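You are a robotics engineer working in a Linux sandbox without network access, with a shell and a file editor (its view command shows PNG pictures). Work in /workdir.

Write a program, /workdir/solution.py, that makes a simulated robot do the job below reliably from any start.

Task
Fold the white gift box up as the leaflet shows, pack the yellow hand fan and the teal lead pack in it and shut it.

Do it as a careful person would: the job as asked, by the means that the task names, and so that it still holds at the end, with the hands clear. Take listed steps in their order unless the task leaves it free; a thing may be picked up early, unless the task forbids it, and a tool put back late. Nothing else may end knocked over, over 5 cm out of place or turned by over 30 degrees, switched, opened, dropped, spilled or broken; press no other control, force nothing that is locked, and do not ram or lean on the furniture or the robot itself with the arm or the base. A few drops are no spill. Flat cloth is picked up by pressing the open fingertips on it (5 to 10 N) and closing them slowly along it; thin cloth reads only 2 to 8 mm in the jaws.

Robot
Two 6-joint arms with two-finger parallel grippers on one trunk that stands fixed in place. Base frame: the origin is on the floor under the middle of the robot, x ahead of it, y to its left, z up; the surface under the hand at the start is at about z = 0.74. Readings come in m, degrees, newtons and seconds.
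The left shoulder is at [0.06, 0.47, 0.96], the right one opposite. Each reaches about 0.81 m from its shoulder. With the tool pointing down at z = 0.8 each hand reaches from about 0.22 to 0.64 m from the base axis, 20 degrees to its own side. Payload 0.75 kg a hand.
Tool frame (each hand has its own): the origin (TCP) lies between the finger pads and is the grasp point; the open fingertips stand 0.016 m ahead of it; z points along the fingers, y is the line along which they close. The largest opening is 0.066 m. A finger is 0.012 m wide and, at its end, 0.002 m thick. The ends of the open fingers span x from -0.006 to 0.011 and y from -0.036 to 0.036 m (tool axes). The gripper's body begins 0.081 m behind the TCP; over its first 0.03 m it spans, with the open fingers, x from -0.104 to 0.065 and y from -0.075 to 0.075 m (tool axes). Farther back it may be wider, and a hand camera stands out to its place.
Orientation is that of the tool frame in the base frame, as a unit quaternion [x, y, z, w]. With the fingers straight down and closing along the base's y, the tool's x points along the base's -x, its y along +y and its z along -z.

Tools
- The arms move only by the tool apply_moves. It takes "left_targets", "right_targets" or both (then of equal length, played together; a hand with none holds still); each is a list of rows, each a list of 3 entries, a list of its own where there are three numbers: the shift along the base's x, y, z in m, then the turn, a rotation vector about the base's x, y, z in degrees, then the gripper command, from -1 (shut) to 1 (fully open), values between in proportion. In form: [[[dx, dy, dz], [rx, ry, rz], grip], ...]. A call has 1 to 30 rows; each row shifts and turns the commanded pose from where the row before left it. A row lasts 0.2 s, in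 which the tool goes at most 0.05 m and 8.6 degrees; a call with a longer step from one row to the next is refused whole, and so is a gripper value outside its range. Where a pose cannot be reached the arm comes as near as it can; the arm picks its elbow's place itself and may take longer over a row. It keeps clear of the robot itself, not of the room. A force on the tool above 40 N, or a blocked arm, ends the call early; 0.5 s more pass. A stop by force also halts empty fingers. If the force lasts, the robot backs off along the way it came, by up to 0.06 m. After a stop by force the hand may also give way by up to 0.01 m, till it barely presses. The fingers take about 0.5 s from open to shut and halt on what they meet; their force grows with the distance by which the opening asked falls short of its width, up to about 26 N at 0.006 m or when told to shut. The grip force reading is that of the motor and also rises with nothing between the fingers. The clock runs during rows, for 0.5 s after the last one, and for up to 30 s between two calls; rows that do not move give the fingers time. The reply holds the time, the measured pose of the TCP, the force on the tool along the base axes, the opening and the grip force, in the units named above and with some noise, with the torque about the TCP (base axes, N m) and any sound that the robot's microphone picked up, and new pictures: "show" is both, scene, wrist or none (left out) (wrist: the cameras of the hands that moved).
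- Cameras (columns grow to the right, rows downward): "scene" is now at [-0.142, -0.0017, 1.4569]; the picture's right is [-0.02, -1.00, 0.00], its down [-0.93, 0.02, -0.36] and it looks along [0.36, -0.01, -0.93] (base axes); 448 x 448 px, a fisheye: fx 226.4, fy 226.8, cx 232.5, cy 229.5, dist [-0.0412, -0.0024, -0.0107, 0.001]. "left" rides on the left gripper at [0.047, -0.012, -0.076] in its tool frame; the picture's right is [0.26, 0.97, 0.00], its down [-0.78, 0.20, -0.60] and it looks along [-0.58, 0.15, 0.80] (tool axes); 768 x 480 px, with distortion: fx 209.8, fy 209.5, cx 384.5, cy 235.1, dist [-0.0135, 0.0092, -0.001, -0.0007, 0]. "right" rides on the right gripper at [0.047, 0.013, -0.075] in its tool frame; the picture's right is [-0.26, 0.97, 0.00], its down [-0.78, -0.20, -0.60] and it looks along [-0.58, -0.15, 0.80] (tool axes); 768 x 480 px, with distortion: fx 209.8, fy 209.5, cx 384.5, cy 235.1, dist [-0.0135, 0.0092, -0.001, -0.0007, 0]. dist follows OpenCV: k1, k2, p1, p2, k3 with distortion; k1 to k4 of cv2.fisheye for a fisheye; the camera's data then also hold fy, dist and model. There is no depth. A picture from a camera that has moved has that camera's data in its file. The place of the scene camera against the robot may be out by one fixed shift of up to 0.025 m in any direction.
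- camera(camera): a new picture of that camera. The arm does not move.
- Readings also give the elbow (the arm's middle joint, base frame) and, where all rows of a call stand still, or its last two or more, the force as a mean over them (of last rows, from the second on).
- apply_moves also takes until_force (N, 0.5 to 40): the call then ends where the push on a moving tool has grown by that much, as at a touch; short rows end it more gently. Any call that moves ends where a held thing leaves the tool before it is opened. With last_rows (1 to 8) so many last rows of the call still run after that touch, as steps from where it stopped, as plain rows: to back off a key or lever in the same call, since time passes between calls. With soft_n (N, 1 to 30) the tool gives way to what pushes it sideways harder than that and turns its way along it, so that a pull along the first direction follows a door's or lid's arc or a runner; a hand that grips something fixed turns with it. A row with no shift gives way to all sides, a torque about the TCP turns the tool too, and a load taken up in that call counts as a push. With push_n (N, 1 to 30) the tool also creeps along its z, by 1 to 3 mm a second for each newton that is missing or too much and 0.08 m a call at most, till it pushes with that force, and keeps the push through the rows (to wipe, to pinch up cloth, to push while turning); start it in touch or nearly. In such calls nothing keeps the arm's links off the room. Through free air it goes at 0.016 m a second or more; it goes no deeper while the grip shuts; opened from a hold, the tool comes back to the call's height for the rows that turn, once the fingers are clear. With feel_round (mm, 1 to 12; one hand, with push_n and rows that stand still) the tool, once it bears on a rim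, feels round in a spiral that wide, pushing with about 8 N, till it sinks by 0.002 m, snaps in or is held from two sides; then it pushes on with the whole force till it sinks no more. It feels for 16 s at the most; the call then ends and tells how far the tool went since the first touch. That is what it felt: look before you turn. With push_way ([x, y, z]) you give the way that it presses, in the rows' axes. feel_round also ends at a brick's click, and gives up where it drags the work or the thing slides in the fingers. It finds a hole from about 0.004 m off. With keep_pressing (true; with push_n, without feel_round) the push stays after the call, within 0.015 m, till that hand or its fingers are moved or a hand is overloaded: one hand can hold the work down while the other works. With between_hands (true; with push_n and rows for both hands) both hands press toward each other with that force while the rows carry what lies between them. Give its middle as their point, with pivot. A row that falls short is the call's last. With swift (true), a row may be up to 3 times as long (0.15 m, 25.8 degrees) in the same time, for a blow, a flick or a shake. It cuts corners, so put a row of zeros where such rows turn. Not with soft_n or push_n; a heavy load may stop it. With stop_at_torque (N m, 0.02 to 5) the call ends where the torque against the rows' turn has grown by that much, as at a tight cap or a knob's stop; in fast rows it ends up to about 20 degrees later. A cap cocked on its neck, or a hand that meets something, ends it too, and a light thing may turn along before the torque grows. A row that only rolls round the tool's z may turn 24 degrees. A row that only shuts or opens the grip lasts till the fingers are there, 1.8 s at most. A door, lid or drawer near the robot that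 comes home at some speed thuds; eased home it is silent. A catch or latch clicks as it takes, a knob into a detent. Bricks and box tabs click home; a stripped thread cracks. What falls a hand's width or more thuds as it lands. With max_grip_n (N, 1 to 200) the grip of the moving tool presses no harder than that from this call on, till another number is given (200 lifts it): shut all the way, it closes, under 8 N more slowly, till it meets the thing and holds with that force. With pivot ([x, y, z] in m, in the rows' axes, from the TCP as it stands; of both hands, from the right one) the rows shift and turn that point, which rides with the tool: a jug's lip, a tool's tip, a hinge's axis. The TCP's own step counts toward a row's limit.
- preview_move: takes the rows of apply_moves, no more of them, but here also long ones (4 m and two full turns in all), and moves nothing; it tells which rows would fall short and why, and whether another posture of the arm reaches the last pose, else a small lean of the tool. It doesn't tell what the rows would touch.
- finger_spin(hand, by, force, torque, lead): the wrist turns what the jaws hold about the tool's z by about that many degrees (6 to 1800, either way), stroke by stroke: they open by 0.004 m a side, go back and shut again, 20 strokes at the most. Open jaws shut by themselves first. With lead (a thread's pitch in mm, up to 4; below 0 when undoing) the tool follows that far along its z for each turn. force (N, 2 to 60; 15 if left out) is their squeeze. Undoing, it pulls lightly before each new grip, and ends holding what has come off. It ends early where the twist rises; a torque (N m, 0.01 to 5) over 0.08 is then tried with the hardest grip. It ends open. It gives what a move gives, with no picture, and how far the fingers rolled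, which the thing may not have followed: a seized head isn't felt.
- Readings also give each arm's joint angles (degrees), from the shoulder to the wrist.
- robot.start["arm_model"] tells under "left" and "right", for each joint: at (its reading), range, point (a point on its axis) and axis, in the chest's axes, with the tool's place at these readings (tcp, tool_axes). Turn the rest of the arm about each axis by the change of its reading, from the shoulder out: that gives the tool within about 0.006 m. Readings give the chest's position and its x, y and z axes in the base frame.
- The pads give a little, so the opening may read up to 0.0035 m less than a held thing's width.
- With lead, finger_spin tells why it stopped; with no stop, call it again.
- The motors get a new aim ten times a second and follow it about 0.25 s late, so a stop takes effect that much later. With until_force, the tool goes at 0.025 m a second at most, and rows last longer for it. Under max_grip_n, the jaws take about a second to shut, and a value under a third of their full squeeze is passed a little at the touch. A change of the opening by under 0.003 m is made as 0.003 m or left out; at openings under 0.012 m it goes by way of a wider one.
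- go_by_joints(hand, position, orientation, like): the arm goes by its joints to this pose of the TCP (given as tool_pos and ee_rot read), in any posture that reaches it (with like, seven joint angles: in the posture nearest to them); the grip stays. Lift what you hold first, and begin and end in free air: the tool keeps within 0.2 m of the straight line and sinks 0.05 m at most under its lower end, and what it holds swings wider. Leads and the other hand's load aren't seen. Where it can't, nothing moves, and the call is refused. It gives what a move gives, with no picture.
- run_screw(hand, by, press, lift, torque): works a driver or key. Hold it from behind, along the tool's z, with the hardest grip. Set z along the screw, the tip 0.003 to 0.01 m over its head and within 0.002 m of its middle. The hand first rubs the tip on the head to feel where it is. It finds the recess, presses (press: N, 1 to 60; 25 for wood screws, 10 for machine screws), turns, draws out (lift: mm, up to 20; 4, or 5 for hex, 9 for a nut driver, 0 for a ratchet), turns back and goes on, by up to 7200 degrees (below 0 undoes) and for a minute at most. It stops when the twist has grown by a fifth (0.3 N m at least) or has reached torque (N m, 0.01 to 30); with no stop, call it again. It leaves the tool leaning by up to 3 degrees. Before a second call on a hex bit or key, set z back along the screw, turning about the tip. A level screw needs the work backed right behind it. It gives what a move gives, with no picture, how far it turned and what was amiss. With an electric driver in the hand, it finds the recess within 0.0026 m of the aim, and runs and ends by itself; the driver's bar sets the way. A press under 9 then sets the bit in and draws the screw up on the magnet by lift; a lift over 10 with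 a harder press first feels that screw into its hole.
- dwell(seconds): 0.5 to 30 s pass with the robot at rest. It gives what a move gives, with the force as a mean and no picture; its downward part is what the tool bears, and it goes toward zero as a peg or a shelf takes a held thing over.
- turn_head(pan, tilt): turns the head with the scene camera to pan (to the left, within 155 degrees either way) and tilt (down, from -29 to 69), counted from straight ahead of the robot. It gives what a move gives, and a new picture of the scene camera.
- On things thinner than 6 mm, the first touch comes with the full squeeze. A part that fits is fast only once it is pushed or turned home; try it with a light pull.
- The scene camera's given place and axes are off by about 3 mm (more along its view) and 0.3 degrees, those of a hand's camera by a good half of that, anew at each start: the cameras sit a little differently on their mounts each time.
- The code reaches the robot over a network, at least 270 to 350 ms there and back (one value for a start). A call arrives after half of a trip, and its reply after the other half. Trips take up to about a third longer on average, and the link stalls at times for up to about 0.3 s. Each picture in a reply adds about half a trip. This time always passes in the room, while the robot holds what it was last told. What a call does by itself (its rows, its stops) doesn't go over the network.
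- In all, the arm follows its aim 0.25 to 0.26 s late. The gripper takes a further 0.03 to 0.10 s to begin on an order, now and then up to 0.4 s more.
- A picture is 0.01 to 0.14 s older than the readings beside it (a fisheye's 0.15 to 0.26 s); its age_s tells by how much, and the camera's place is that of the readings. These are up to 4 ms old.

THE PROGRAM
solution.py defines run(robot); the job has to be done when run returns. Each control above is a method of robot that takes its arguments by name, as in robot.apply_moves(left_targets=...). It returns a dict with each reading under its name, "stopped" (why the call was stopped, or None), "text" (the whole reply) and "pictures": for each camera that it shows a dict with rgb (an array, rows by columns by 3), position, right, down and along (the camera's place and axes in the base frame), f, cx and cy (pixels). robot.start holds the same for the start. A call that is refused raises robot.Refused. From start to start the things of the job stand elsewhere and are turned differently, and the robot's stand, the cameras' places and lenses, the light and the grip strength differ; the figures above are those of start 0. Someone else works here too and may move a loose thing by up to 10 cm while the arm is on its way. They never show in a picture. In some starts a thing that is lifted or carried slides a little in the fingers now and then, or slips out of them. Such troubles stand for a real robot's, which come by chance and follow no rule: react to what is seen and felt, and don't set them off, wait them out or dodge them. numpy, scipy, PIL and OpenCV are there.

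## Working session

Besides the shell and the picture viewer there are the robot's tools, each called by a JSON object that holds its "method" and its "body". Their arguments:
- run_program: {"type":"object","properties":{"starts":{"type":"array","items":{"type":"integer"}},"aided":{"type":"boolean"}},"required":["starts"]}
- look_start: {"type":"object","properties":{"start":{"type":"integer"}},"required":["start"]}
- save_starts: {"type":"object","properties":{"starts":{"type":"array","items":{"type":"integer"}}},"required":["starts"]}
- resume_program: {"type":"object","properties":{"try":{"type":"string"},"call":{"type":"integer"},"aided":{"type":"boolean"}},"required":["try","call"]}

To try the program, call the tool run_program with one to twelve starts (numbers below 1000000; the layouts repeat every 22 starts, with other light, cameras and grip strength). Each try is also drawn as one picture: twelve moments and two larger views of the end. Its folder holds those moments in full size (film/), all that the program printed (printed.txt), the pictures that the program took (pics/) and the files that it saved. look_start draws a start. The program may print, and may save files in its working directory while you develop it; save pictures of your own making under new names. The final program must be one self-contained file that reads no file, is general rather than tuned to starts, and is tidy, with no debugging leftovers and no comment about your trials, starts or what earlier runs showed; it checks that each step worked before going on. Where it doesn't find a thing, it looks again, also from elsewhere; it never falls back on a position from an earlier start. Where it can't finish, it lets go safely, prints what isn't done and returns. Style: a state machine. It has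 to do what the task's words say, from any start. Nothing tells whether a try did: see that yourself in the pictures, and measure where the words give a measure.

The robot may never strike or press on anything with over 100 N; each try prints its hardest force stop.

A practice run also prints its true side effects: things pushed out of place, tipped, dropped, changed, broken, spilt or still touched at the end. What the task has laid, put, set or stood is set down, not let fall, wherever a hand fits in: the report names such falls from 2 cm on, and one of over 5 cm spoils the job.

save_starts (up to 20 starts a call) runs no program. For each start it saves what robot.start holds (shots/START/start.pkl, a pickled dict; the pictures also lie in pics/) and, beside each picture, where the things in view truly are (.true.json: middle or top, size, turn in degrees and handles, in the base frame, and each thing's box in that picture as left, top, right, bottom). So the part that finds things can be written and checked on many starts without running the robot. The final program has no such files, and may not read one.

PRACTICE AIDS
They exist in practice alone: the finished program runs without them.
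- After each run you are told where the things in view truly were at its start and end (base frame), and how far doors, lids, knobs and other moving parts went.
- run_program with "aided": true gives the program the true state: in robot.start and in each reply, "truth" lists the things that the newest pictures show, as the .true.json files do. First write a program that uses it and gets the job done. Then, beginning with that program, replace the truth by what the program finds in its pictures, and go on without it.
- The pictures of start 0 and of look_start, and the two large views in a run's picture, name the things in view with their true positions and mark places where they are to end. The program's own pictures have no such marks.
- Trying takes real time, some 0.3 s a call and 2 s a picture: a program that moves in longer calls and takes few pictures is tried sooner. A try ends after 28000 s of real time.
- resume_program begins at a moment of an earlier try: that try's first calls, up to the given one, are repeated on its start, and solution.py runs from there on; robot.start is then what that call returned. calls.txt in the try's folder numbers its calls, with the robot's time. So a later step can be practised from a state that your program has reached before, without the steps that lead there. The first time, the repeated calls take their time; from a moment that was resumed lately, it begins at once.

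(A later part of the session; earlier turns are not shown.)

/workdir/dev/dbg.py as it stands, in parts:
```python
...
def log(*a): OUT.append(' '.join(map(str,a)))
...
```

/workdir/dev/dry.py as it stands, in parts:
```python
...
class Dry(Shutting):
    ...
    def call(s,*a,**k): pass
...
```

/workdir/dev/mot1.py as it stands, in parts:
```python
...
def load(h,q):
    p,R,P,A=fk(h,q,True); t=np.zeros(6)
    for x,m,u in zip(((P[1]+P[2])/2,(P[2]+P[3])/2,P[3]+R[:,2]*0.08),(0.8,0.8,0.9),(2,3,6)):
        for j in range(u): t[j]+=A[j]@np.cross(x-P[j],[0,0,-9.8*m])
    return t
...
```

```bash
cd /workdir; cat dev/p7_pack.py dev/p8_lid.py dev/dbg.py dev/b1.py dev/b2.py dev/state.py
```

```text
# ---------------------------------------------------------------- packing

TRUNK_X, TRUNK_Z = 180.0, 830.0     # the edge of the robot's trunk, which overhangs the table
GRIPPER_CORNERS = np.array([(x, s * y, -z) for s in (1, -1) for x, y, z in (
    (-104, 22, 104), (65, 22, 88), (-33, 75, 94), (28, 75, 94), (-32, 56, 66), (32, 56, 66))])


def strain(hand, pose):
    """How ill a pose suits the arm: a wrist near its stop or straight, a stretched elbow, or a gripper near the trunk."""
    q = pose.joints(hand)
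    if q is None:
        return 1000
    corners = pose.tip + GRIPPER_CORNERS @ pose.axes.T
    room = np.hypot(np.maximum(corners[:, 0] - TRUNK_X, 0), np.maximum(corners[:, 2] - TRUNK_Z, 0)).min()
    return abs(q[5]) / 10 + 5 * np.maximum([2 * (abs(q[5]) - 160), 45 - q[2], 18 - q[4], 2 * (26 - room)], 0).sum()


class Grip:
    """A way to hold a thing: which way round the hand is (flip, 1 or -1), and how it leans (a turn in the thing's frame)."""

    def __init__(self, thing, flip, leaning):
        self.leaning = leaning
        self.axes = to_matrix(leaning) @ tool_axes(lean(0, -thing.tilt), Y * flip)
        self.tip = thing.grip + 25 * abs(self.axes[2, 1]) * UP

    def pose(self, place, gap=0, rise=0):
        R = rot_z(place[2])
        return Pose([place[0], place[1], TABLE + rise] + R @ self.tip, R @ self.axes, gap)


class Packing(Job):

    def seek(self, thing):
        """Where a thing lies, as the scene camera sees it, or else the hands' cameras from several places."""
        for lookout in (None, (380, 400), (470, 220), (330, 520), (380, 140)):
            if lookout:
                self.travel({hand: Pose([lookout[0], s * lookout[1], TABLE + 200], rot_z(-s * 45) @ tool_axes(-UP, Y), OPEN)
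                             for hand, s in SIDE.items()})
            for camera in ('scene',) + HANDS:
                place = find_thing(thing, self.view(camera))
                if place is not None:
                    return place
        raise Trouble(f'the {thing.name} is nowhere to be seen')

    def best_way(self, hand, thing, place, goals):
        """Of the ways to hold a thing and the goals to set it down at, those that suit the arm best."""
        ways = [(Grip(thing, flip, rot_z(-place[2] - turn) @ Y * away), place + [0, 0, turn], goal)
                for turn in thing.yaws for flip in (1, -1) for away in (0, 12, 22) for goal in goals]
        return min(ways, key=lambda way: 3 * np.linalg.norm(way[0].leaning) + sum(strain(hand, way[0].pose(at, OPEN)) for at in way[1:]))

    def take(self, thing, goals):
        """Picks a thing up so that it can be set down at one of the goals. Gives the hand, its grip and that goal."""
        place = self.places[thing]
        for _ in range(6):
            hand = 'left' if place[1] > 0 else 'right'
            grip, place, goal = self.best_way(hand, thing, place, goals)
            above = grip.pose(place, OPEN, 62)
            if np.linalg.norm(above.tip - self.goal[hand].tip) > 45 or np.linalg.norm(to_vector(above.axes @ self.goal[hand].axes.T)) > 25:
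                self.travel({hand: above})
            seen = find_thing(thing, self.view(hand), place)
            if seen is None:
                self.travel({hand: self.aside(hand)})
                place = self.seek(thing)
                continue
            turn = wrap((seen[2] - place[2]) * len(thing.yaws)) / len(thing.yaws)
            moved, place = np.linalg.norm(seen[:2] - place[:2]), np.array([*seen[:2], place[2] + turn])
            self.places[thing] = place
            self.note('seen', thing.name, place, moved, turn)
            if moved > 30 or abs(turn) > 15:
                continue
            self.move({hand: grip.pose(place, OPEN, 45)})
            self.settle(hand)
            self.move({hand: [grip.pose(place, thing.width + 26), grip.pose(place)]}, step=12, rest=4)
            self.note('width', self.gap(hand))
            if self.holds(hand, thing):
                return hand, grip, goal
            self.move({hand: [grip.pose(place, OPEN, rise) for rise in (0, 0, 62)]}, step=15)
        raise Trouble(f'the {thing.name} could not be picked up')

    def holds(self, hand, thing):
        return abs(self.gap(hand) - thing.width) < 7

    def bear(self, hand, thing, path, **options):
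        """Moves a held thing, and makes sure that it is still in the jaws."""
        self.move({hand: path}, **options)
        if not self.holds(hand, thing):
            raise Trouble(f'the {thing.name} has slipped out of the jaws')

    def in_the_way(self, thing):
        """Whether a thing lies where the hands will work, or where the blank passes on its way to the middle."""
        points = np.vstack(thing.solids(self.places[thing]))
        boxes = [Box(self.box.place + (MIDDLE - self.box.place) * share) for share in np.linspace(0, 1, 6)]
        swept = any((np.abs(box.local(points)[:, :2]) < [80, 295]).all(1).any() for box in boxes)
        return swept or np.abs(points[:, 1]).min() < thing.clear or self.places[thing][0] < TRUNK_X + 130

    def clear_table(self):
        for thing in THINGS:
            if self.places[thing] is None:
                self.places[thing] = self.seek(thing)
            if self.in_the_way(thing):
                self.park(thing)

    def park(self, thing):
        """Carries a thing, low over the table, out of the way."""
        s = np.sign(self.places[thing][1])
        hand, grip, goal = self.take(thing, [np.array([420, s * (thing.clear + 55), yaw]) for yaw in (0, 180)])
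        place, width = self.places[thing], self.gap(hand)
        turn = wrap(goal[2] - place[2])
        turned = SIDE[hand] * (grip.pose(goal).joints(hand) - grip.pose(place).joints(hand)) @ [-1, 0, 0, 0, 0, 1]
        way = np.array([*(goal - place)[:2], turn + 360 * round((turned - turn) / 360)])
        self.bear(hand, thing, grip.pose(place, 0, 16), step=8)
        self.bear(hand, thing, [grip.pose(place + way * share, 0, 16) for share in np.linspace(0, 1, 7)[1:]], step=25)
        self.settle(hand)
        self.bear(hand, thing, grip.pose(goal, 0, 1), step=5, rest=1)
        self.move({hand: grip.pose(goal, width + 10, 1)}, rest=2)
        self.move({hand: [grip.pose(goal, OPEN, 1), grip.pose(goal, OPEN, 70)]}, step=20)
        self.places[thing] = goal

    def pack(self, thing):
        hand, grip, goal = self.take(thing, [np.array([*self.box.point(*thing.bed[:2], 0)[:2], self.box.place[2] + thing.bed[2]])])
        width = self.gap(hand)

        def at(gap, rise):
            return grip.pose(goal, gap, rise + CARD)

        self.bear(hand, thing, self.goal[hand].but(15 * UP), step=6)
        self.travel({hand: at(0, 95)})
        self.bear(hand, thing, [at(0, 40), at(0, 10)], step=12, rest=1)
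        self.bear(hand, thing, at(0, 1), step=3, rest=1)
        self.move({hand: at(width + 8, 1)}, rest=2)
        if thing is LEAD_PACK:
            way = self.box.axes @ X
            self.move({hand: [at(width + 8, 24), at(0, 24).but(-22 * way)]}, step=10, rest=2)
            self.move({hand: [at(0, 2).but(-22 * way), at(0, 2).but(12 * way), at(0, 2)]}, step=6)
        pose = self.goal[hand]
        self.move({hand: pose.but(-pose.axes[:, 2] * 20 + 80 * UP)}, step=15, rest=1)
        self.travel({hand: self.aside(hand)})


# ---------------------------------------------------------------- shutting

LID_HINGE, LID = np.array([HALF_W, 0, HEIGHT + CARD / 2]), 104.5


class Shutting(Packing):

    def lid_shape(self, lid, flap):
        """The box with its lid at this angle to the table, and the flap folded so far."""
        self.shape = Box(self.box.place, {**self.box.folds, 'lid': lid - self.box.folds['back'], 'flap': flap})
        return self.shape.frames()

    def flap_grip(self, hand, lid, flap, gap=0, out=0):
        return self.at(hand, [233 + 38, 95 + out, 0], -Y, UP, gap, frame=self.lid_shape(lid, flap)['flap'])

    def roof_pose(self, hand, point, tool, gap, finger, force):
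        """Jaws over the edge between lid and flap, with the front (1) or the rear (-1) fingertip at the point."""
        return self.at(hand, point + 2.3 * UP, arc(0, X, tool, 1) * cos(22) - Y * sin(22), arc(0, X, tool - 90, 1), gap, finger, force)

    def on_flap(self, hand, lid, flap, reach, push=0):
        """The open jaws astride lid and flap, with the front fingertip on the flap."""
        self.lid_shape(lid, flap)
        inward = arc(0, X, lid + flap + 90, 1)
        tip = arc(arc(LID_HINGE - 30 * Y, X, lid, LID), X, lid + flap, reach) - inward * CARD / 2
        return self.roof_pose(hand, tip, 270, OPEN, 1, inward * push)

    def on_lid(self, hand, lid, tool, reach, push=0):
        self.lid_shape(lid, 90 + (180 - lid) * 0.6)
        inward = arc(0, X, lid + 90, 1)
        return self.roof_pose(hand, arc(LID_HINGE - 30 * Y, X, lid, reach) - inward * CARD / 2, tool, OPEN, -1, inward * push)

    def roof_angles(self, hand):
        """The lid's angle to the table and the flap's fold, if both fingertips touch."""
        def touching(hinge, tip):
            x, _, z = tip - hinge
            return atan2(z, x) % 360 + atan2(2.7, np.hypot(x, z))

        pose = self.pose(hand)
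        front, rear = sorted((self.box.local(pose.tip + s * pose.axes[:, 1] * pose.gap / 2) for s in (1, -1)), key=lambda tip: tip[0])
        lid = touching(LID_HINGE, rear)
        return lid, touching(arc(LID_HINGE, X, lid, LID), front) - lid

    def swing_lid(self, hand='left'):
        """Lifts the lid by a wing, takes it over by the flap, and swings it over the box while folding the flap."""
        other, grip = OTHER[hand], partial(self.flap_grip, hand)
        self.pinch_wing(other, 90, self.box.folds['lid'] + self.box.folds['back'])
        self.move({other: [self.wing_grip(other, 90, angle, 92) for angle in (20, 40, 55)]}, step=10, rest=1)
        self.box.folds['lid'] = -36
        self.look(['scene', hand], {'lid': 5})
        self.travel({hand: grip(55, 0, 60, 45)})
        self.move({hand: [grip(55, 0, 60), grip(55, 0)]}, step=12, rest=3)
        if self.gap(hand) < 0.4:
            raise Trouble('the flap is not in the jaws')
        self.move({other: [self.wing_grip(other, 90, 55, 92, 40), self.wing_grip(other, 90, 55, 92, 40, 60)]}, step=15)
        rim = self.at(other, [-45, 108, HEIGHT + 7.5], lean(67), -X)
        self.move({other: [self.at(other, [-30, 140, 170], lean(30), -X), rim.but(10 * UP)]}, rest=1)
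        self.settle(other)
        self.move({other: [rim, rim.but(force=-11 * UP)]}, step=4, rest=1)
        for angles in ((75, 20), (95, 50), (108, 75), (116, 98), (108, 75), (102, 58)):
            self.move({hand: grip(*angles)}, step=10, rest=1)
        self.move({hand: [grip(100, 54, 50), grip(100, 54, 50, 45)]}, step=15, rest=1)
        self.box.folds.update(lid=10, flap=47)

    def tuck_flap(self, hand='left', target=120):
        """Squeezes flap and lid together till the flap clears the front wall, lowers them, and presses the lid shut."""
        other, on_flap, on_lid = OTHER[hand], partial(self.on_flap, hand), partial(self.on_lid, hand)
        self.look(('scene',) + HANDS, {'lid': 5, 'flap': 5}, (5, 5, 2))
        first = on_flap(self.box.folds['lid'] + 90, self.box.folds['flap'], 58)
        self.move({hand: [self.goal[hand].but(60 * UP), first.but(30 * UP), first.but(15 * UP)]}, rest=1)
        self.settle(hand)
        for step in ((101, 50, 58), (110, 58, 58, 0.6), (117, 70, 57, 1.1), (119, 85, 56, 1.7), (120, 100, 54, 2.1)):
            self.move({hand: on_flap(*step)}, step=6, rest=1, sliding=True)
        for _ in range(4):
            lid, flap = self.roof_angles(hand)
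            self.note('roof', lid, flap)
            if flap > target - 3:
                break
            squeeze = max(3.1, 0.55 * (target - flap))
            self.move({hand: self.goal[hand].but(gap=self.goal[hand].gap - squeeze, force=self.box.axes @ [0.8, 0, -1.5])}, rest=2, sliding=True)
        rim, roof = self.goal[other].but(force=(0, 0, 0)), self.goal[hand].but(force=-1.5 * UP)
        self.move({hand: roof, other: [rim, rim.but(self.mirror(other) @ [0, 40, 30])]}, step=15, sliding=True)
        lid, hinge = self.roof_angles(hand)[0], self.box.point(*LID_HINGE)
        for angle in np.linspace(lid, 153, 4)[1:]:
            turn = to_matrix(self.box.axes @ Y * (lid - angle))
            self.move({hand: roof.but(tip=hinge + turn @ (roof.tip - hinge), axes=turn @ roof.axes)}, step=6, rest=1, sliding=True)
            self.note('roof', *self.roof_angles(hand))
        for step in ((155, 286, 62, 1.5), (158, 280, 75, 1.5), (165, 275, 80, 1.5), (175, 272, 80, 2), (180, 270, 80, 4), (180, 270, 80, 10)):
            self.move({hand: on_lid(*step)}, step=6, rest=1, sliding=True)
        self.move({hand: self.goal[hand].but(60 * UP, force=(0, 0, 0))}, step=10, rest=2)
        self.box.folds.update(lid=90, flap=90)
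        self.travel({hand: self.aside(hand) for hand in HANDS})


import pickle,time,traceback,sys
np.set_printoptions(precision=1,suppress=True,linewidth=200)
def short(n): return n if ' ' not in n else ''.join(w[0] for w in n.split())
TN={'back wall':'back','front wall':'front','lid':'lid','tuck flap':'flap'}
for _h in HANDS:
    for a,b in(('front ear','front ear'),('back ear','back ear'),('lid wing','wing'),('outer wall','outer'),('wall top','top'),('inner wall','inner')): TN[_h+' '+a]=_h+' '+b
def caller():
    f=sys._getframe(2); n=[]
    while f and len(n)<2:
        if f.f_code.co_name[0]!='_' and f.f_code.co_name not in('move','call','sure','view','_row','note','<dictcomp>','<listcomp>','body','run','<module>','_run_code','_run_module_code','_run_module','run_path'): n.append(f.f_code.co_name[:10])
        f=f.f_back
    return '<'.join(n)
OUT=[]
def log(*a): OUT.append(' '.join(map(str,a)))
class Dbg(Shutting):
    SKIP=('robot','reply','log','sight','goal','box','t0','n0','quiet','mute','shape','tt','last','tag','side_grip')
    def __init__(s,robot):
        s.n0=0; s.log=[]; s.tag=''; s.quiet=False; s.mute=False; s.tf={}; s.tb=None; s.last={}; s.tt={}; s.gauge=np.zeros(3)
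        Job.__init__(s,robot); s.t0=time.time(); s.truth(robot.start)
    def truth(s,r):
        for t in r.get('truth') or []:
            n=t['name'].replace('white gift box','').strip(); s.tt[n]=t
            if 'now' in t: s.tf[TN.get(n,n)]=t['now']
            if n=='': s.tb=(round(t['centre'][0]*1000),round(t['centre'][1]*1000),t['yaw']+90,t.get('tilt'))
    def changes(s):
        now={short(k):round(v) for k,v in s.tf.items()}; now['box']=s.tb
        for n,t in s.tt.items():
            if 'fan' in n or 'pack' in n: now[n.split()[-1]]=tuple(round(c*1000) for c in t['centre'])+(round(t['yaw']),round(t.get('tilt') or 0))
        d={k:v for k,v in now.items() if (v!=s.last.get(k) if k in('box','fan','pack') else abs(v-s.last.get(k,0))>1)}; s.last.update(d)
        return ' '.join('%s=%s'%kv for kv in sorted(d.items())).replace(', ',',')
    def note(s,*a): log('  .',*a)
    def call(s,control,**a):
        r=Job.call(s,control,**a); s.truth(r); s.tag=caller()
        s.log.append(dict(tag=s.tag,control=control,r=r,goal={h:vars(g) for h,g in s.goal.items()},error=dict(s.sight.error),tf=dict(s.tf),tb=s.tb,tt=dict(s.tt),n=s.n0+len(s.log)+1,gauge=s.gauge,state=pickle.dumps(s.state())))
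        snd=[l for l in r['text'].split('\n') if 'sound' in l or 'click' in l or 'hear' in l or 'reach' in l]
        if snd or r['stopped']: log('  !!',s.n0+len(s.log),r['stopped'],snd)
        return r
    def move(s,paths,**k):
        ok=Job.move(s,paths,**k); c=s.changes() if s.tb else ''; t=''
        for h in paths:
            if s.box is None: break
            p=s.pose(h); e=(p.tip-s.goal[h].tip)@s.mirror(h)
            if not s.quiet and('travel' not in s.tag or np.abs(e).max()>6): t+=' %s e%s'%(h[0],e.round().astype(int))+(' w%.1f'%p.gap if s.goal[h].gap<10 and p.gap>.3 else '')
        if t or(c and not s.mute): log('#%d'%(s.n0+len(s.log)),s.tag+t,'|',c)
        return ok
    def survey(s):
        q=s.quiet; s.quiet=True; r=Job.survey(s); s.quiet=q
        if s.tb: s.gauge=s.box.place-s.tb[:3]
        log('box',s.box.place,'gauge',s.gauge); return r
    def look(s,cameras,doubt=None,*a,**k):
        n=Job.look(s,cameras,doubt,*a,**k)
        if s.log: s.log[-1]['state']=pickle.dumps(s.state())
        log('  look',s.n0+len(s.log),'t%.0f'%s.reply['time_s'],s.box.place.round(),'err',s.box.place-s.gauge-s.tb[:3] if s.tb else '',sum(n.values()),' '.join('%s=%.0f/%.0f(%d)'%(short(f),s.box.folds[f],s.tf.get(f,np.nan),n[f]) for f in doubt or {})); return n
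    def state(s):
        d={k:v for k,v in vars(s).items() if k not in s.SKIP}
        d.update(goal={h:vars(g) for h,g in s.goal.items()},error=s.sight.error,box=s.box and vars(s.box),places={t.name:p for t,p in s.places.items()}); return d
    def restore(s,blob,n):
        import base64
        d=pickle.loads(base64.b64decode(blob)); s.n0=n
        s.goal={h:Pose(**g) for h,g in d.pop('goal').items()}; s.sight.error=d.pop('error'); s.box=Box(**d.pop('box')); vars(s).update(d); s.places={t:d.get('places',{}).get(t.name) for t in THINGS}; s.changes()
    def stage(s,name,*a):
        log('==',name,*a,s.n0+len(s.log),'t%.0f'%s.reply['time_s']); s.at_stage=name
        getattr(s,name)(*a)
        if s.log: s.log[-1]['state']=pickle.dumps(s.state())
    def done(s):
        if s.log: s.log[-1]['state']=pickle.dumps(s.state())
        pickle.dump(s.log,open('log.pkl','wb')); open('dbg.txt','w').write('\n'.join(OUT)+'\n'); print('n%d'%(s.n0+len(s.log)),'real %.0f'%(time.time()-s.t0),s.tb,' '.join('%s=%.0f'%(short(n),v) for n,v in sorted(s.tf.items()) if abs(v)>1))
def run(robot):
    m=Dbg(robot)
    if 'STATE' in globals(): m.restore(*STATE)
    try: body(m)
    except Exception: print(traceback.format_exc().strip().split('\n')[-1][:200],[f.name+':%d'%f.lineno for f in traceback.extract_tb(sys.exc_info()[2])][1:])
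    finally: m.done()
def body(m):
    S=m.stage
    S('survey'); S('clear_table'); S('wings'); S('back_wall'); S('front_wall'); S('ears','back'); S('ears','front'); S('squeeze_front_ears')
    S('side','left',True); S('side','right',False); S('pack',LEAD_PACK); S('pack',HAND_FAN); S('swing_lid'); S('tuck_flap')
    m.call('dwell',seconds=5); m.look(HANDS+('scene',))
def body(m):
    m.seat_side('left')
import sys,pickle,glob,base64
L=pickle.load(open(sorted(glob.glob(f'/workdir/runs/{sys.argv[1]}*'))[-1]+'/log.pkl','rb'))
l=[l for l in L if l['n']==int(sys.argv[2])][0]
open('/workdir/dev/st.py','w').write('STATE=(%r,%d)\n'%(base64.b64encode(l['state']),l['n'])); print(l['tag'],l['r']['time_s'])
```

```bash
cd /workdir; cat dev/p3_see.py dev/p3t_things.py
```

```text
# ---------------------------------------------------------------- seeing

def is_mat(c):
    return (c[..., 1] > 1.3 * c[..., 0] + 3) & (c[..., 1] > 1.02 * c[..., 2]) & (c[..., 0] < 95)


def is_card(c, white):
    return (c[..., 0] > 0.78 * c[..., 1]) & (c[..., 2] > 0.68 * c[..., 1]) & (c[..., 1] > 0.36 * white)


class View:
    """One picture, with the camera's pose as it was read and as it is reckoned to be."""

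    def __init__(self, name, reply):
        picture = reply['pictures'][name]
        self.name, self.lens = name, picture
        self.rgb = cv2.GaussianBlur(np.asarray(picture['rgb'], np.float32), (0, 0), 0.7)
        u, _, v = np.linalg.svd(np.array([picture['right'], picture['down'], picture['along']]).T)
        self.read = (np.array(picture['position']) * 1000, u @ v)
        self.at, self.axes = self.read
        self.joints = joint_readings(reply, name) if name in HANDS else None
        self.slack = np.zeros(6)
        self.white = 170.0

    def corrected(self, error):
        """The camera's pose, given the errors of the joints' zeros and of its mount."""
        at, axes = self.read
        if self.joints is None:
            return at + error[:3], to_matrix(error[3:]) @ axes
        p0, R0 = forward(self.name, self.joints)
        p, R = forward(self.name, self.joints + error[:6])
        return p + R @ ((at - p0) @ R0 + error[6:9]), R @ to_matrix(error[9:]) @ R0.T @ axes

    def locate(self, error):
        at, axes = self.corrected(error)
        self.at, self.axes = at + self.slack[:3], to_matrix(self.slack[3:]) @ axes

    def pixels(self, points):
        return self.through_lens((np.asarray(points) - self.at) @ self.axes)

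    def through_lens(self, q):
        d = self.lens['dist']
        if self.lens['model'] == 'fisheye':
            r = np.hypot(q[..., 0], q[..., 1]) + 1e-9
            angle = np.arctan2(r, q[..., 2])
            k = angle * np.polyval([d[3], d[2], d[1], d[0], 1], angle ** 2) / r
            x, y = q[..., 0] * k, q[..., 1] * k
        else:
            depth = np.maximum(q[..., 2], 0.01)
            a, b = q[..., 0] / depth, q[..., 1] / depth
            r2 = np.minimum(a * a + b * b, 9)
            k = np.polyval([d[4], d[1], d[0], 1], r2)
            x = a * k + 2 * d[2] * a * b + d[3] * (r2 + 2 * a * a)
            y = b * k + d[2] * (r2 + 2 * b * b) + 2 * d[3] * a * b
        return np.stack([self.lens['cx'] + self.lens['f'] * x, self.lens['cy'] + self.lens['fy'] * y], -1)

    def colours(self, pixels):
        pixels = np.clip(pixels, -50, 2000).astype(np.float32)
        return cv2.remap(self.rgb, pixels[..., 0], pixels[..., 1], cv2.INTER_LINEAR)

    def from_above(self, xs, ys, height):
        x, y = np.meshgrid(xs, ys, indexing='ij')
        return self.colours(self.pixels(np.stack([x, y, np.full_like(x, TABLE + height)], -1)))


def joint_readings(reply, hand):
    return np.array(reply[hand + '_joint angles'])[[0, 1, 3, 4, 5, 6]]


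def find_blank(view):
    """Rough place of the flat blank in a picture of the scene camera, or None."""
    step, reach = 4.0, 85
    xs, ys = np.arange(-200, 1000, step), np.arange(-700, 700, step)
    top = view.from_above(xs, ys, CARD)
    mat = is_mat(top)
    card = is_card(top, 170) & (cv2.blur(mat.astype(np.float32), (61, 61)) > 0.03)
    evidence = card.astype(np.float32) - mat
    best = (0.45, None)
    for yaw in range(-180, 180, 3):
        shape = np.zeros((2 * reach + 1, 2 * reach + 1), np.uint8)
        for *_, outline in PANELS.values():
            cv2.fillPoly(shape, [np.round((outline @ rot_z(yaw)[:2, :2].T)[:, ::-1] / step + reach).astype(np.int32)], 1)
        pattern = 2.0 * shape - cv2.dilate(shape, np.ones((13, 13)))
        score = cv2.matchTemplate(evidence, pattern.astype(np.float32), cv2.TM_CCORR) / np.abs(pattern).sum()
        i, j = np.unravel_index(score.argmax(), score.shape)
        if score[i, j] > best[0]:
            best = (score[i, j], Box([xs[i + reach], ys[j + reach], yaw]))
    return best[1]


def fingertip_pixels(views):
    """The near corners of the two open fingertips, from several pictures of one hand's camera."""
    view = views[0]
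    lightest = np.max([v.rgb[..., 1] for v in views], axis=0)
    found = []
    for s in (1, -1):
        guess = np.round(fingertip_guess(view, s, np.zeros(12))).astype(int)
        patch = lightest[guess[1] - 16:guess[1] + 17, guess[0] - 16:guess[0] + 17]
        patch = cv2.resize(patch, None, fx=4, fy=4, interpolation=cv2.INTER_LINEAR)
        dark, light = np.percentile(patch, (4, 70))
        v, u = np.nonzero(patch < (dark + light) / 2)
        outward = (-0.7 * s, -0.7) if s * SIDE[view.name] < 0 else (-0.25 * s, -0.97)
        k = np.argmax(u * outward[0] + v * outward[1])
        clear = light > 2.2 * dark and 4 < u[k] < 128 and 4 < v[k] < 128
        found.append(guess - 16 + (np.array([u[k], v[k]]) + 0.5) / 4 - 0.5 if clear else None)
    return found


def fingertip_guess(view, s, error):
    p, R = forward(view.name, view.joints + error[:6])
    at, axes = view.corrected(error)
    return view.through_lens((p + R @ [8.5, 33.0 * s, 16.0] - at) @ axes)


def model_edges(view, frames):
    """The edge samples in view: their numbers, places, pixels, pixel normals, and whether card lies behind."""
    R = np.array([frames[name][0] for name in NAMES])[EDGE_PANEL]
    at = np.einsum('nij,nj->ni', R, EDGE_AT) + np.array([frames[name][1] for name in NAMES])[EDGE_PANEL]
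    out, face = np.einsum('nij,nj->ni', R, EDGE_OUT), R[:, :, 2]
    facing = (face * unit(view.at - at)).sum(1)
    at = at + face * np.sign(facing)[:, None] * CARD / 2
    pixel = view.pixels(at)
    along = unit(view.pixels(at + np.cross(face, out)) - pixel)
    normal = view.pixels(at + out) - pixel
    normal = unit(normal - along * (normal * along).sum(1)[:, None])
    height, width = view.rgb.shape[:2]
    distance = np.linalg.norm(at - view.at, axis=1)
    seen = ((np.abs(facing) > 0.12) & ((at - view.at) @ view.axes[:, 2] > 0.3 * distance)
            & (pixel > 4).all(1) & (pixel < [width - 5, height - 5]).all(1))
    k = np.nonzero(seen)[0]
    aside = unit(out[k] - unit(at[k] - view.at) * (out[k] * unit(at[k] - view.at)).sum(1)[:, None]) * 3
    hidden = first_hit(frames, view.at, at[k]) < 1 - 8 / distance[k]
    behind = first_hit(frames, view.at, at[k] + aside) < np.inf
    k, behind = k[~hidden], behind[~hidden]
    return k, at[k], pixel[k], normal[k], behind


def match_edges(view, frames, reach):
    """For each edge sample, where the picture shows the edge: number, place, normal and miss in pixels."""
    k, at, pixel, normal, behind = model_edges(view, frames)
    k, at, pixel, normal = k[~behind], at[~behind], pixel[~behind], normal[~behind]
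    if not len(k):
        return k, at, normal, np.zeros(0)
    steps = np.arange(-reach - 4, reach + 4.1, 0.5)
    profile = view.colours(pixel[:, None] + steps[:, None] * normal[:, None])
    drop = profile[:, 6:-10, 0] - profile[:, 10:-6, 0]
    drop *= is_card(profile[:, :-16], view.white) & is_mat(profile[:, 16:])
    rows, best = np.arange(len(k)), drop.argmax(1)
    good = (drop[rows, best] > 15) & (best > 0) & (best < drop.shape[1] - 1)
    best = np.clip(best, 1, drop.shape[1] - 2)
    a, b, c = drop[rows, best - 1], drop[rows, best], drop[rows, best + 1]
    miss = steps[8:-8][best] + 0.25 * (a - c) / np.minimum(a - 2 * b + c, -1e-6) * ((a > 0) & (c > 0))
    return k[good], at[good], normal[good], miss[good]


class Sight:
    """Fits the box model to pictures, and learns on the way how far the arms and cameras are out."""

    PRIOR = {'left': [1.5, 1.5, 1.5, 3, 3, 3, 2, 2, 2, 0.25, 0.25, 0.25], 'scene': [15, 15, 15, 0.3, 0.3, 0.3]}
    PRIOR['right'] = PRIOR['left']
    SLACK = np.array([0.7, 0.7, 0.7, 0.12, 0.12, 0.12])

    def __init__(self):
        self.error = {name: np.zeros(len(prior)) for name, prior in self.PRIOR.items()}
        self.fingertips = {}

    def _camera_slope(self, view):
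        """How the camera's pose changes with each error."""
        error = self.error[view.name]
        at, axes = view.corrected(error)
        moved = [view.corrected(error + 0.01 * e) for e in np.eye(len(error))]
        return np.array([np.r_[a - at, to_vector(R @ axes.T)] for a, R in moved]).T / 0.01

    def _fingertip_rows(self, hand):
        view, found = self.fingertips[hand]
        error = self.error[hand]
        for s, pixel in zip((1, -1), found):
            if pixel is not None:
                guess = fingertip_guess(view, s, error)
                yield np.array([fingertip_guess(view, s, error + 0.01 * e) - guess for e in np.eye(12)]).T / 0.01, pixel - guess

    def fit(self, views, box, reaches, place_doubt=(30, 30, 10), fold_doubt=None, learn=False):
        """Moves box onto the pictures. Gives the edge points that agree, per panel."""
        start, fold_doubt = box.copy(), fold_doubt or {}
        names = list(self.PRIOR) if learn else []
        doubt = [place_doubt, [fold_doubt.get(name, 0.01) for name in FOLDS]]
        doubt += [self.PRIOR[name] for name in names] + [self.SLACK] * len(views)
        ends = np.cumsum([len(d) for d in doubt])
        span = [slice(end - len(d), end) for end, d in zip(ends, doubt)]
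        weight = 1 / np.concatenate(doubt) ** 2
        for reach in reaches:
            off = [box.place - start.place, [box.folds[name] - start.folds[name] for name in FOLDS]]
            off = np.concatenate(off + [self.error[name] for name in names] + [v.slack for v in views])
            frames, slopes, misses, panels = box.frames(), [], [], []
            for view, own in zip(views, span[-len(views):]):
                view.locate(self.error[view.name])
                k, at, normal, miss = match_edges(view, frames, reach)
                pixel = view.pixels(at)
                shift = np.stack([((view.pixels(at + 0.1 * e) - pixel) * normal).sum(1) / 0.1 for e in np.eye(3)], 1)

                def turn(centre):
                    return np.radians(np.cross(at - centre, shift))

                slope = np.zeros((len(k), len(off)))
                slope[:, :3] = np.c_[shift[:, :2], turn(box.point(0, 0, 0))[:, 2]]
                for j, name in enumerate(FOLDS):
                    R, t = frames[name]
                    axis = R @ np.cross(PANELS[name][2], UP)
                    slope[:, 3 + j] = turn(R @ PANELS[name][1] + t) @ axis * CARRIES[EDGE_PANEL[k], j]
                slope[:, own] = -np.c_[shift, turn(view.at)]
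                if learn:
                    slope[:, span[2 + names.index(view.name)]] = slope[:, own] @ self._camera_slope(view)
                slopes.append(slope), misses.append(miss), panels.append(EDGE_PANEL[k])
            slope, miss, panels = np.vstack(slopes), np.concatenate(misses), np.concatenate(panels)
            fixed, pull = np.diag(weight), -weight * off
            for hand in self.fingertips if learn else ():
                block = span[2 + names.index(hand)]
                for rows, gap in self._fingertip_rows(hand):
                    fixed[block, block] += rows.T @ rows / 0.7 ** 2
                    pull[block] += rows.T @ gap / 0.7 ** 2
            step = np.zeros(len(off))
            for scale in np.geomspace(reach, max(reach / 8, 0.6), 6):
                trust = 1 / (1 + ((miss - slope @ step) / scale) ** 2) ** 2
                step = np.linalg.solve(fixed + (slope.T * trust) @ slope, pull + slope.T @ (trust * miss))
            box.place += step[:3]
            for name, change in zip(FOLDS, step[span[1]]):
                box.folds[name] += change
            for name, block in zip(names, span[2:]):
                self.error[name] = self.error[name] + step[block]
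            for view, own in zip(views, span[-len(views):]):
                view.slack = view.slack + step[own]
        for view in views:
            view.locate(self.error[view.name])
        agree = panels[np.abs(miss - slope @ step) < 1.2]
        return {name: int((agree == i).sum()) for i, name in enumerate(NAMES)}


# ---------------------------------------------------------------- the things to pack
# A thing's frame: origin on the table under its middle, x along it (the fan's toward the end of its handle).

def is_yellow(c):
    """Colours here are relative to the mat's."""
    return (c[..., 0] > 1.7 * c[..., 1]) & (c[..., 2] < 0.88 * c[..., 1]) & (c[..., 1] > 0.55)


def is_teal(c):
    red, blue = c[..., 0] / (c[..., 1] + 0.01) - 1, c[..., 2] / (c[..., 1] + 0.01) - 1
    return (blue > 0.14) & (blue < 0.45) & (blue > 0.5 * red) & (red > 0.05) & (c[..., 1] > 0.9)


def block(*ends):
    """Corners of a block from its ends, each as x, half width, bottom and top."""
    return np.array([(x, y, z) for x, half, *heights in ends for y in (-half, half) for z in heights], float)


def drum(centre, tilt, *rings):
    """Points round a drum from its rings, each as height along the axis and radius."""
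    a = np.arange(0, 360, 20)
    return np.vstack([np.c_[r * cos(a), r * sin(a), np.full(len(a), h)] for h, r in rings]) @ rot_y(tilt).T + centre


class Thing:
    """Colour, convex parts, and how it is gripped and where it lies in the box (x, y, yaw)."""

    def __init__(self, name, colour, parts, grip, width, tilt, yaws, bed, clear):
        self.name, self.colour, self.parts = name, colour, parts
        self.grip, self.width, self.tilt, self.yaws, self.bed, self.clear = np.array(grip, float), width, tilt, yaws, bed, clear

    def solids(self, place):
        return [part @ rot_z(place[2]).T + [place[0], place[1], TABLE] for part in self.parts]


LEAD_PACK = Thing('lead pack', is_teal, [block((-45, 12, 0, 22), (45, 12, 0, 22))],
                  grip=(0, 0, 7), width=23, tilt=15, yaws=(0, 180), bed=(4, 54, -90), clear=320)
HAND_FAN = Thing('hand fan', is_yellow, [drum((-58.6, 0, 33.5), 13, (-27.5, 27), (27.5, 30)), block((-32, 16, 12, 42), (78, 16, 0, 25))],
                 grip=(-4, 0, 14), width=33, tilt=10, yaws=(0,), bed=(-4, 0, 90), clear=400)
THINGS = (LEAD_PACK, HAND_FAN)
TABLE_XS, TABLE_YS = np.arange(170, 680, 3.0), np.arange(-660, 660, 3.0)


def evidence_for(thing, view):
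    """For each pixel: 1 where it has the thing's colour, -1 where it is mat, else 0."""
    top = view.from_above(TABLE_XS, TABLE_YS, 0)
    mat = top[is_mat(top)]
    if len(mat) < 100:
        return np.zeros(view.rgb.shape[:2], np.float32)
    coloured = thing.colour(view.rgb / np.median(mat, axis=0))
    return np.where(coloured, 1, -1.0 * is_mat(view.rgb)).astype(np.float32)


def outline_score(thing, place, view, evidence):
    """The evidence within the thing's outline at that place, and the outline's area, in pixels."""
    hulls = [view.pixels(solid) for solid in thing.solids(place)]
    corner = np.floor(np.vstack(hulls).min(0)) - 1
    size = np.clip(np.ceil(np.vstack(hulls).max(0)) + 2 - corner, 1, 600).astype(int)
    zoom = int(np.clip(240 // size.max(), 1, 6))
    mask = np.zeros(size[::-1] * zoom, np.uint8)
    for hull in hulls:
        points = np.clip(((hull - corner + 0.5) * zoom - 0.5) * 16, -20000, 20000).astype(np.int32)
        cv2.fillConvexPoly(mask, cv2.convexHull(points), 1, shift=4)
    mask = cv2.resize(mask.astype(np.float32), tuple(size), interpolation=cv2.INTER_AREA)
    window = cv2.warpAffine(evidence, np.c_[np.eye(2), -corner], tuple(size), flags=cv2.INTER_NEAREST)
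    return float((mask * window).sum()), float(mask.sum())


def find_thing(thing, view, near=None):
    """Place (x, y, yaw) of a thing in a picture, or None; with near, it is sought within 150 mm of that place."""
    evidence = evidence_for(thing, view)
    x, y = np.meshgrid(TABLE_XS, TABLE_YS, indexing='ij')
    pixels = view.pixels(np.stack([x, y, np.full_like(x, TABLE + 20)], -1))
    blob = cv2.remap(evidence, *np.moveaxis(np.clip(pixels, -50, 2000).astype(np.float32), -1, 0), cv2.INTER_NEAREST) > 0
    if near is not None:
        blob &= np.hypot(x - near[0], y - near[1]) < 240
    _, labels = cv2.connectedComponents(cv2.dilate(blob.astype(np.uint8), np.ones((5, 5))))
    sizes = np.bincount(labels[blob], minlength=1)
    if sizes.max() < 40:
        return None
    points = np.c_[x[blob], y[blob]][labels[blob] == sizes.argmax()]

    def score(place):
        return outline_score(thing, place, view, evidence)[0]

    starts = sorted((np.array([*points.mean(0), yaw]) for yaw in range(0, 360 // len(thing.yaws), 20)), key=score)
    fits = []
    for place in starts[-5:]:
        best = score(place)
        for size in (12, 6, 3, 1.5, 0.7):
            for _ in range(10):
                steps = np.vstack([rot_z(place[2]).T * [1, 1, 0.8], [[-sin(place[2]), cos(place[2]), turn] for turn in (1, -1)]]) * size
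                tries = [place + step for step in np.vstack([steps, -steps])]
                scores = list(map(score, tries))
                if max(scores) <= best:
                    break
                best, place = max(scores), tries[int(np.argmax(scores))]
        fits.append((best, place))
    best, place = max(fits, key=lambda fit: fit[0])
    return place if best > 0.3 * outline_score(thing, place, view, evidence)[1] else None
```

```bash
cd /workdir; cat dev/sec dev/viewer.py; ls runs | tail -20; cat runs/068_start5/dbg.txt | cut -c1-220 | tail -30
```

```text
#!/bin/bash
# sec RUN_START FROM [TO] : part of the debug log between stage headings
awk -v a="== $2" -v b="== $3" -v has="$3" 'index($0,a)==1{p=1} p&&has!=""&&index($0,b)==1{exit} p' /workdir/runs/${1%_*}_start${1#*_}/dbg.txt | sed 's/<stage//; s/e\[ */[/g; s/  */ /g' | cut -c1-${W:-140}
import os,pickle,sys
D=os.path.dirname(os.path.abspath(__file__))
if 'Pose' not in globals():
    for f in('p1_arm','p2_box','p3_see','p3t_things','p4_move'): exec(open(f'{D}/{f}.py').read())
from scipy.spatial import ConvexHull
def cub(x,y,z): return np.array([[a,b,c] for a in x for b in y for c in z],float)
def parts(gap):
    P={}
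    for s in(1,-1):
        P['f%+d'%s]=np.vstack([cub((-3.5,8.5),(0,2),(16,)),cub((-32,32),(5,26),(-50,)),cub((-25,25),(5,22),(-78,))])*[1,s,1]+[0,s*gap/2,0]
    P['rail']=cub((-33,28),(-75,75),(-78,-101)); P['cam']=cub((28,65),(-25,25),(-72,-95)); P['d405']=cub((-104,-33),(-22,22),(-88,-135)); P['body']=cub((-30,30),(-30,30),(-101,-200))
    return P
def hand_solids(pose,hand=None):
    p=pose.tip-pose.axes@TIP; S={k:v@pose.axes.T+p for k,v in parts(pose.gap).items()}
    if hand:
        q=pose.joints(hand,np.array([50,30,90,0,60,0]))
        if q is not None:
            e,w,R,ax=chain(hand,q); c=cub((-25,25),(-25,25),(-25,25)); S['fore']=np.vstack([c+e,c+w])
    return S
def box_solids(box):
    return {n:np.vstack([np.c_[PANELS[n][3],np.full(len(PANELS[n][3]),z)] for z in(-.75,.75)])@R.T+t for n,(R,t) in box.frames().items()}
def dist(A,B):
    """GJK-like (Frank-Wolfe) distance between convex point sets; 0 when they overlap"""
    x=A.mean(0)-B.mean(0); S=[]
    from scipy.optimize import nnls
    for i in range(30):
        s=A[np.argmin(A@x)]-B[np.argmax(B@x)]
        if x@x-x@s<1e-2*max(np.linalg.norm(x),1e-3): break
        S.append(s); M=np.array(S).T; w,_=nnls(np.vstack([M,np.full(len(S),1e4)]),np.r_[0,0,0,1e4]); x=M@w/w.sum(); S=[a for a,b in zip(S,w) if b>0]
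        if x@x<1e-4: return 0.
    return float(np.linalg.norm(x))
def near(A,B,lim=6):
    out=[]
    for a,P in A.items():
        for b,Q in B.items():
            if ((P.min(0)-Q.max(0)>lim)|(Q.min(0)-P.max(0)>lim)).any(): continue
            d=dist(P,Q)
            if d<lim: out.append((a,b,round(d,1)))
    return out
JOINT_MIN = np.array([-175, -104, 14, -175, -105, -175]); JOINT_MAX = np.array([175, 70, 178, 175, 126, 175])
ROOM={'table':cub((100,800),(-700,700),(700,740)),'plate':cub((-100,180),(-600,600),(810,830))}
def draw(box,poses,eye,centre=None,size=(330,300),scale=0.8,text=''):
    eye=unit(eye); r=unit(np.cross(UP if abs(eye[2])<.99 else [1,0,0],eye)); u=np.cross(eye,r); c=box.point(20,0,80) if centre is None else centre
    im=np.full((size[1],size[0],3),(60,110,60),np.uint8); Z=np.full(im.shape[:2],-1e9)
    S=[(v,(255,255,255) if 'ear' not in n and 'wing' not in n else (200,220,255)) for n,v in box_solids(box).items() if not(os.environ.get('CUT') and (os.environ['CUT'] in n))]+[(cub((100,180),(-300,300),(810,830)),(60,60,60))]
    for h,p in poses.items(): S+=[(v,((230,120,90) if h=='left' else (90,120,230)) if k[0]=='f' and k!='fore' else (130,130,140)) for k,v in hand_solids(p,h).items() if not os.environ.get('FO') or (k[0]=='f' and k!='fore' and h[0] in os.environ['FO'])]
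    for v,col in S:
        H=ConvexHull(v,qhull_options='QJ'); q=np.c_[size[0]/2+(v-c)@r*scale,size[1]/2-(v-c)@u*scale,(v-c)@eye]
        for t,e in zip(H.simplices,H.equations):
            if e[:3]@eye<=1e-3: continue
            m=np.zeros(im.shape[:2],np.uint8); cv2.fillConvexPoly(m,np.round(q[t,:2]*8).astype(np.int32),1,shift=3); yy,xx=np.nonzero(m)
            if not len(yy): continue
            try: k=np.linalg.solve(np.c_[q[t,:2],np.ones(3)],q[t,2])
            except Exception: continue
            z=np.clip(k[0]*xx+k[1]*yy+k[2],q[t,2].min(),q[t,2].max()); ok=z>Z[yy,xx]; Z[yy[ok],xx[ok]]=z[ok]
            im[yy[ok],xx[ok]]=np.array(col)*(0.62+0.38*(e[:3]@unit(eye+0.7*u+0.4*r)))
    cv2.putText(im,text,(3,12),0,.4,(255,255,0)); return im
def sheet(ims,cols,name='/workdir/v.png'):
    ims=ims+[np.zeros_like(ims[0])]*(-len(ims)%cols)
    cv2.imwrite(name,np.vstack([np.hstack(ims[i:i+cols]) for i in range(0,len(ims),cols)])[...,::-1])
def logged(l):
    r=l['r']; P={}
    for h in HANDS:
        p,R=forward(h,joint_readings(r,h)+l['error'][h][:6]); P[h]=Pose(p+R@TIP,R,r[h+'_width']*1000)
    b=Box(np.array(l['tb'][:3],float)+l.get('gauge',0),{n:l['tf'].get(n,0) for n in FOLDS}); return b,P
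EYES={'f':[-1,0,0.001],'l':[0,1,0.001],'r':[0,-1,0.001],'t':[0,0,1],'a':[-1,0.8,0.8],'b':[-1,-0.8,0.8],'c':[0.6,1,0.7],'k':[1,0,0.001]}
if __name__=='__main__':
    import glob
    L=pickle.load(open(sorted(glob.glob(f'/workdir/runs/{sys.argv[1]}*'))[-1]+'/log.pkl','rb')); ims=[]
    for a in sys.argv[3:]:
        for i in (range(*map(int,a.split(':'))) if ':' in a else [int(a)]):
            l=[l for k,l in enumerate(L) if l.get('n',k+1)==i][0]; b,P=logged(l)
            ims+=[draw(b,P,b.axes@EYES[e],text='%d %s'%(i,l['tag']),scale=float(os.environ.get('SC',.8)),centre=b.point(0,0,float(os.environ.get('CZ',80)))) for e in sys.argv[2]]
    sheet(ims,4 if len(sys.argv[2])!=3 else 3)
054_start2
055_start2
056_start2
057_start2
058_start2
059_start2
060_start2
061_start2
062_start2
063_start2
064_start2
065_start2
066_start0
066_start1
066_start14
066_start3
066_start4
066_start5
067_start5
068_start5
#181 seat_side l e[ 2 -2  2] | 
#182 seat_side l e[ 1 -2  3] w5.7 | li=110
#183 seat_side l e[-1 -2 12] w6.0 | box=(382,-19,6.0,0) li=108 lt=72
#184 seat_side l e[-1  4 -3] | box=(381,-19,6.0,0)
#185 seat_side l e[2 2 0] | 
#186 seat_side l e[ 2 -2  3] w5.7 | box=(381,-19,6.0,1)
#187 seat_side l e[-2 -1 12] w5.7 | box=(378,-19,7.0,0) lt=74
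#188 seat_side l e[-1  4 -1] | box=(378,-18,7.0,0) li=106
#189 seat_side l e[3 2 2] | box=(377,-18,7.0,0)
#190 settle<seat_side l e[3 2 0] | 
#191 seat_side l e[0 1 0] | 
#192 seat_side l e[0 2 0] | 
#193 seat_side l e[0 2 0] | 
```

```bash
cd /workdir; cat > dev/tr.py <<'E'
# tr.py RUN TAG names... : true folds at the last call(s) whose tag starts with TAG
import sys,pickle,glob
def short(n): return n if ' ' not in n else ''.join(w[0] for w in n.split())
for d in sorted(glob.glob(f'/workdir/runs/{sys.argv[1]}*'),key=lambda d:int(d.split('start')[1])):
    try: L=pickle.load(open(d+'/log.pkl','rb'))
    except Exception: continue
    out=[]
    for a,b in zip(L,L[1:]+[None]):
        if a['tag'].startswith(sys.argv[2]) and not(b and b['tag'].startswith(sys.argv[2])):
            f={short(k):v for k,v in a['tf'].items()}; f['box']=a['tb']
            out.append('#%d '%a['n']+' '.join('%s=%s'%(k,f[k] if k=='box' else round(f.get(k,0))) for k in sys.argv[3:]))
    print(d.split('/')[-1],' | '.join(out).replace(', ',','))
E
python3 dev/tr.py 066 roll_side front back lo lt li ro rt ri; python3 dev/tr.py 066 squeeze_fr front back lfe rfe lbe rbe lw rw lid box; cat dev/t3.py | head -40
```

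```text
066_start0 
066_start1 #158 front=88 back=71 lo=44 lt=56 li=37 ro=0 rt=0 ri=0 | #173 front=88 back=91 lo=90 lt=72 li=103 ro=0 rt=0 ri=0
066_start3 
066_start4 
066_start5 #163 front=87 back=75 lo=44 lt=56 li=38 ro=0 rt=0 ri=0 | #174 front=87 back=91 lo=89 lt=46 li=67 ro=0 rt=0 ri=0 | #180 front=87 back=91 lo=90 lt=70 li=104 ro=0 rt=0 ri=0
066_start14 #142 front=90 back=80 lo=44 lt=55 li=38 ro=0 rt=0 ri=0 | #155 front=90 back=91 lo=90 lt=88 li=77 ro=0 rt=0 ri=0 | #159 front=90 back=91 lo=90 lt=88 li=80 ro=0 rt=0 ri=0 | #194 front=88 back=87 lo=90 lt=94 li=86 ro=89 rt=94 ri=67 | #198 front=88 back=87 lo=90 lt=94 li=86 ro=90 rt=95 ri=71
066_start0 
066_start1 #140 front=88 back=71 lfe=91 rfe=81 lbe=80 rbe=80 lw=82 rw=78 lid=-82 box=(379,36,-1.0,0)
066_start3 #144 front=89 back=72 lfe=86 rfe=88 lbe=81 rbe=80 lw=81 rw=79 lid=-85 box=(384,14,0.0,0)
066_start4 
066_start5 #145 front=89 back=77 lfe=85 rfe=88 lbe=81 rbe=80 lw=81 rw=91 lid=-90 box=(385,-20,5.0,0)
066_start14 #123 front=90 back=81 lfe=87 rfe=86 lbe=80 rbe=80 lw=88 rw=81 lid=-90 box=(399,0,3.0,0)
import sys
exec(open('/workdir/dev/dry.py').read().split("if __name__=='__main__':\n    a=sys")[0])
exec(open('/workdir/dev/st.py').read()); import base64; d=pickle.loads(base64.b64decode(STATE[0]))
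m=Dry(d['box']['place']); m.box.folds.update(d['box']['folds']); m.headroom=d['headroom']; m.tb=(376,-2,4); m.gauge=0; m.eyes=sys.argv[2] if len(sys.argv)>2 else ''
m.goal={h:Pose(**g) for h,g in d['goal'].items()}; m.q={h:m.goal[h].joints(h) for h in HANDS}; m.shape=None; m.reply['left_ft_force']=0
if len(sys.argv)>3: m.only=list(map(int,sys.argv[3:]))
exec(open('/workdir/dev/%s.py'%sys.argv[1]).read()); body(m)
if m.ims: sheet(m.ims,5)
```

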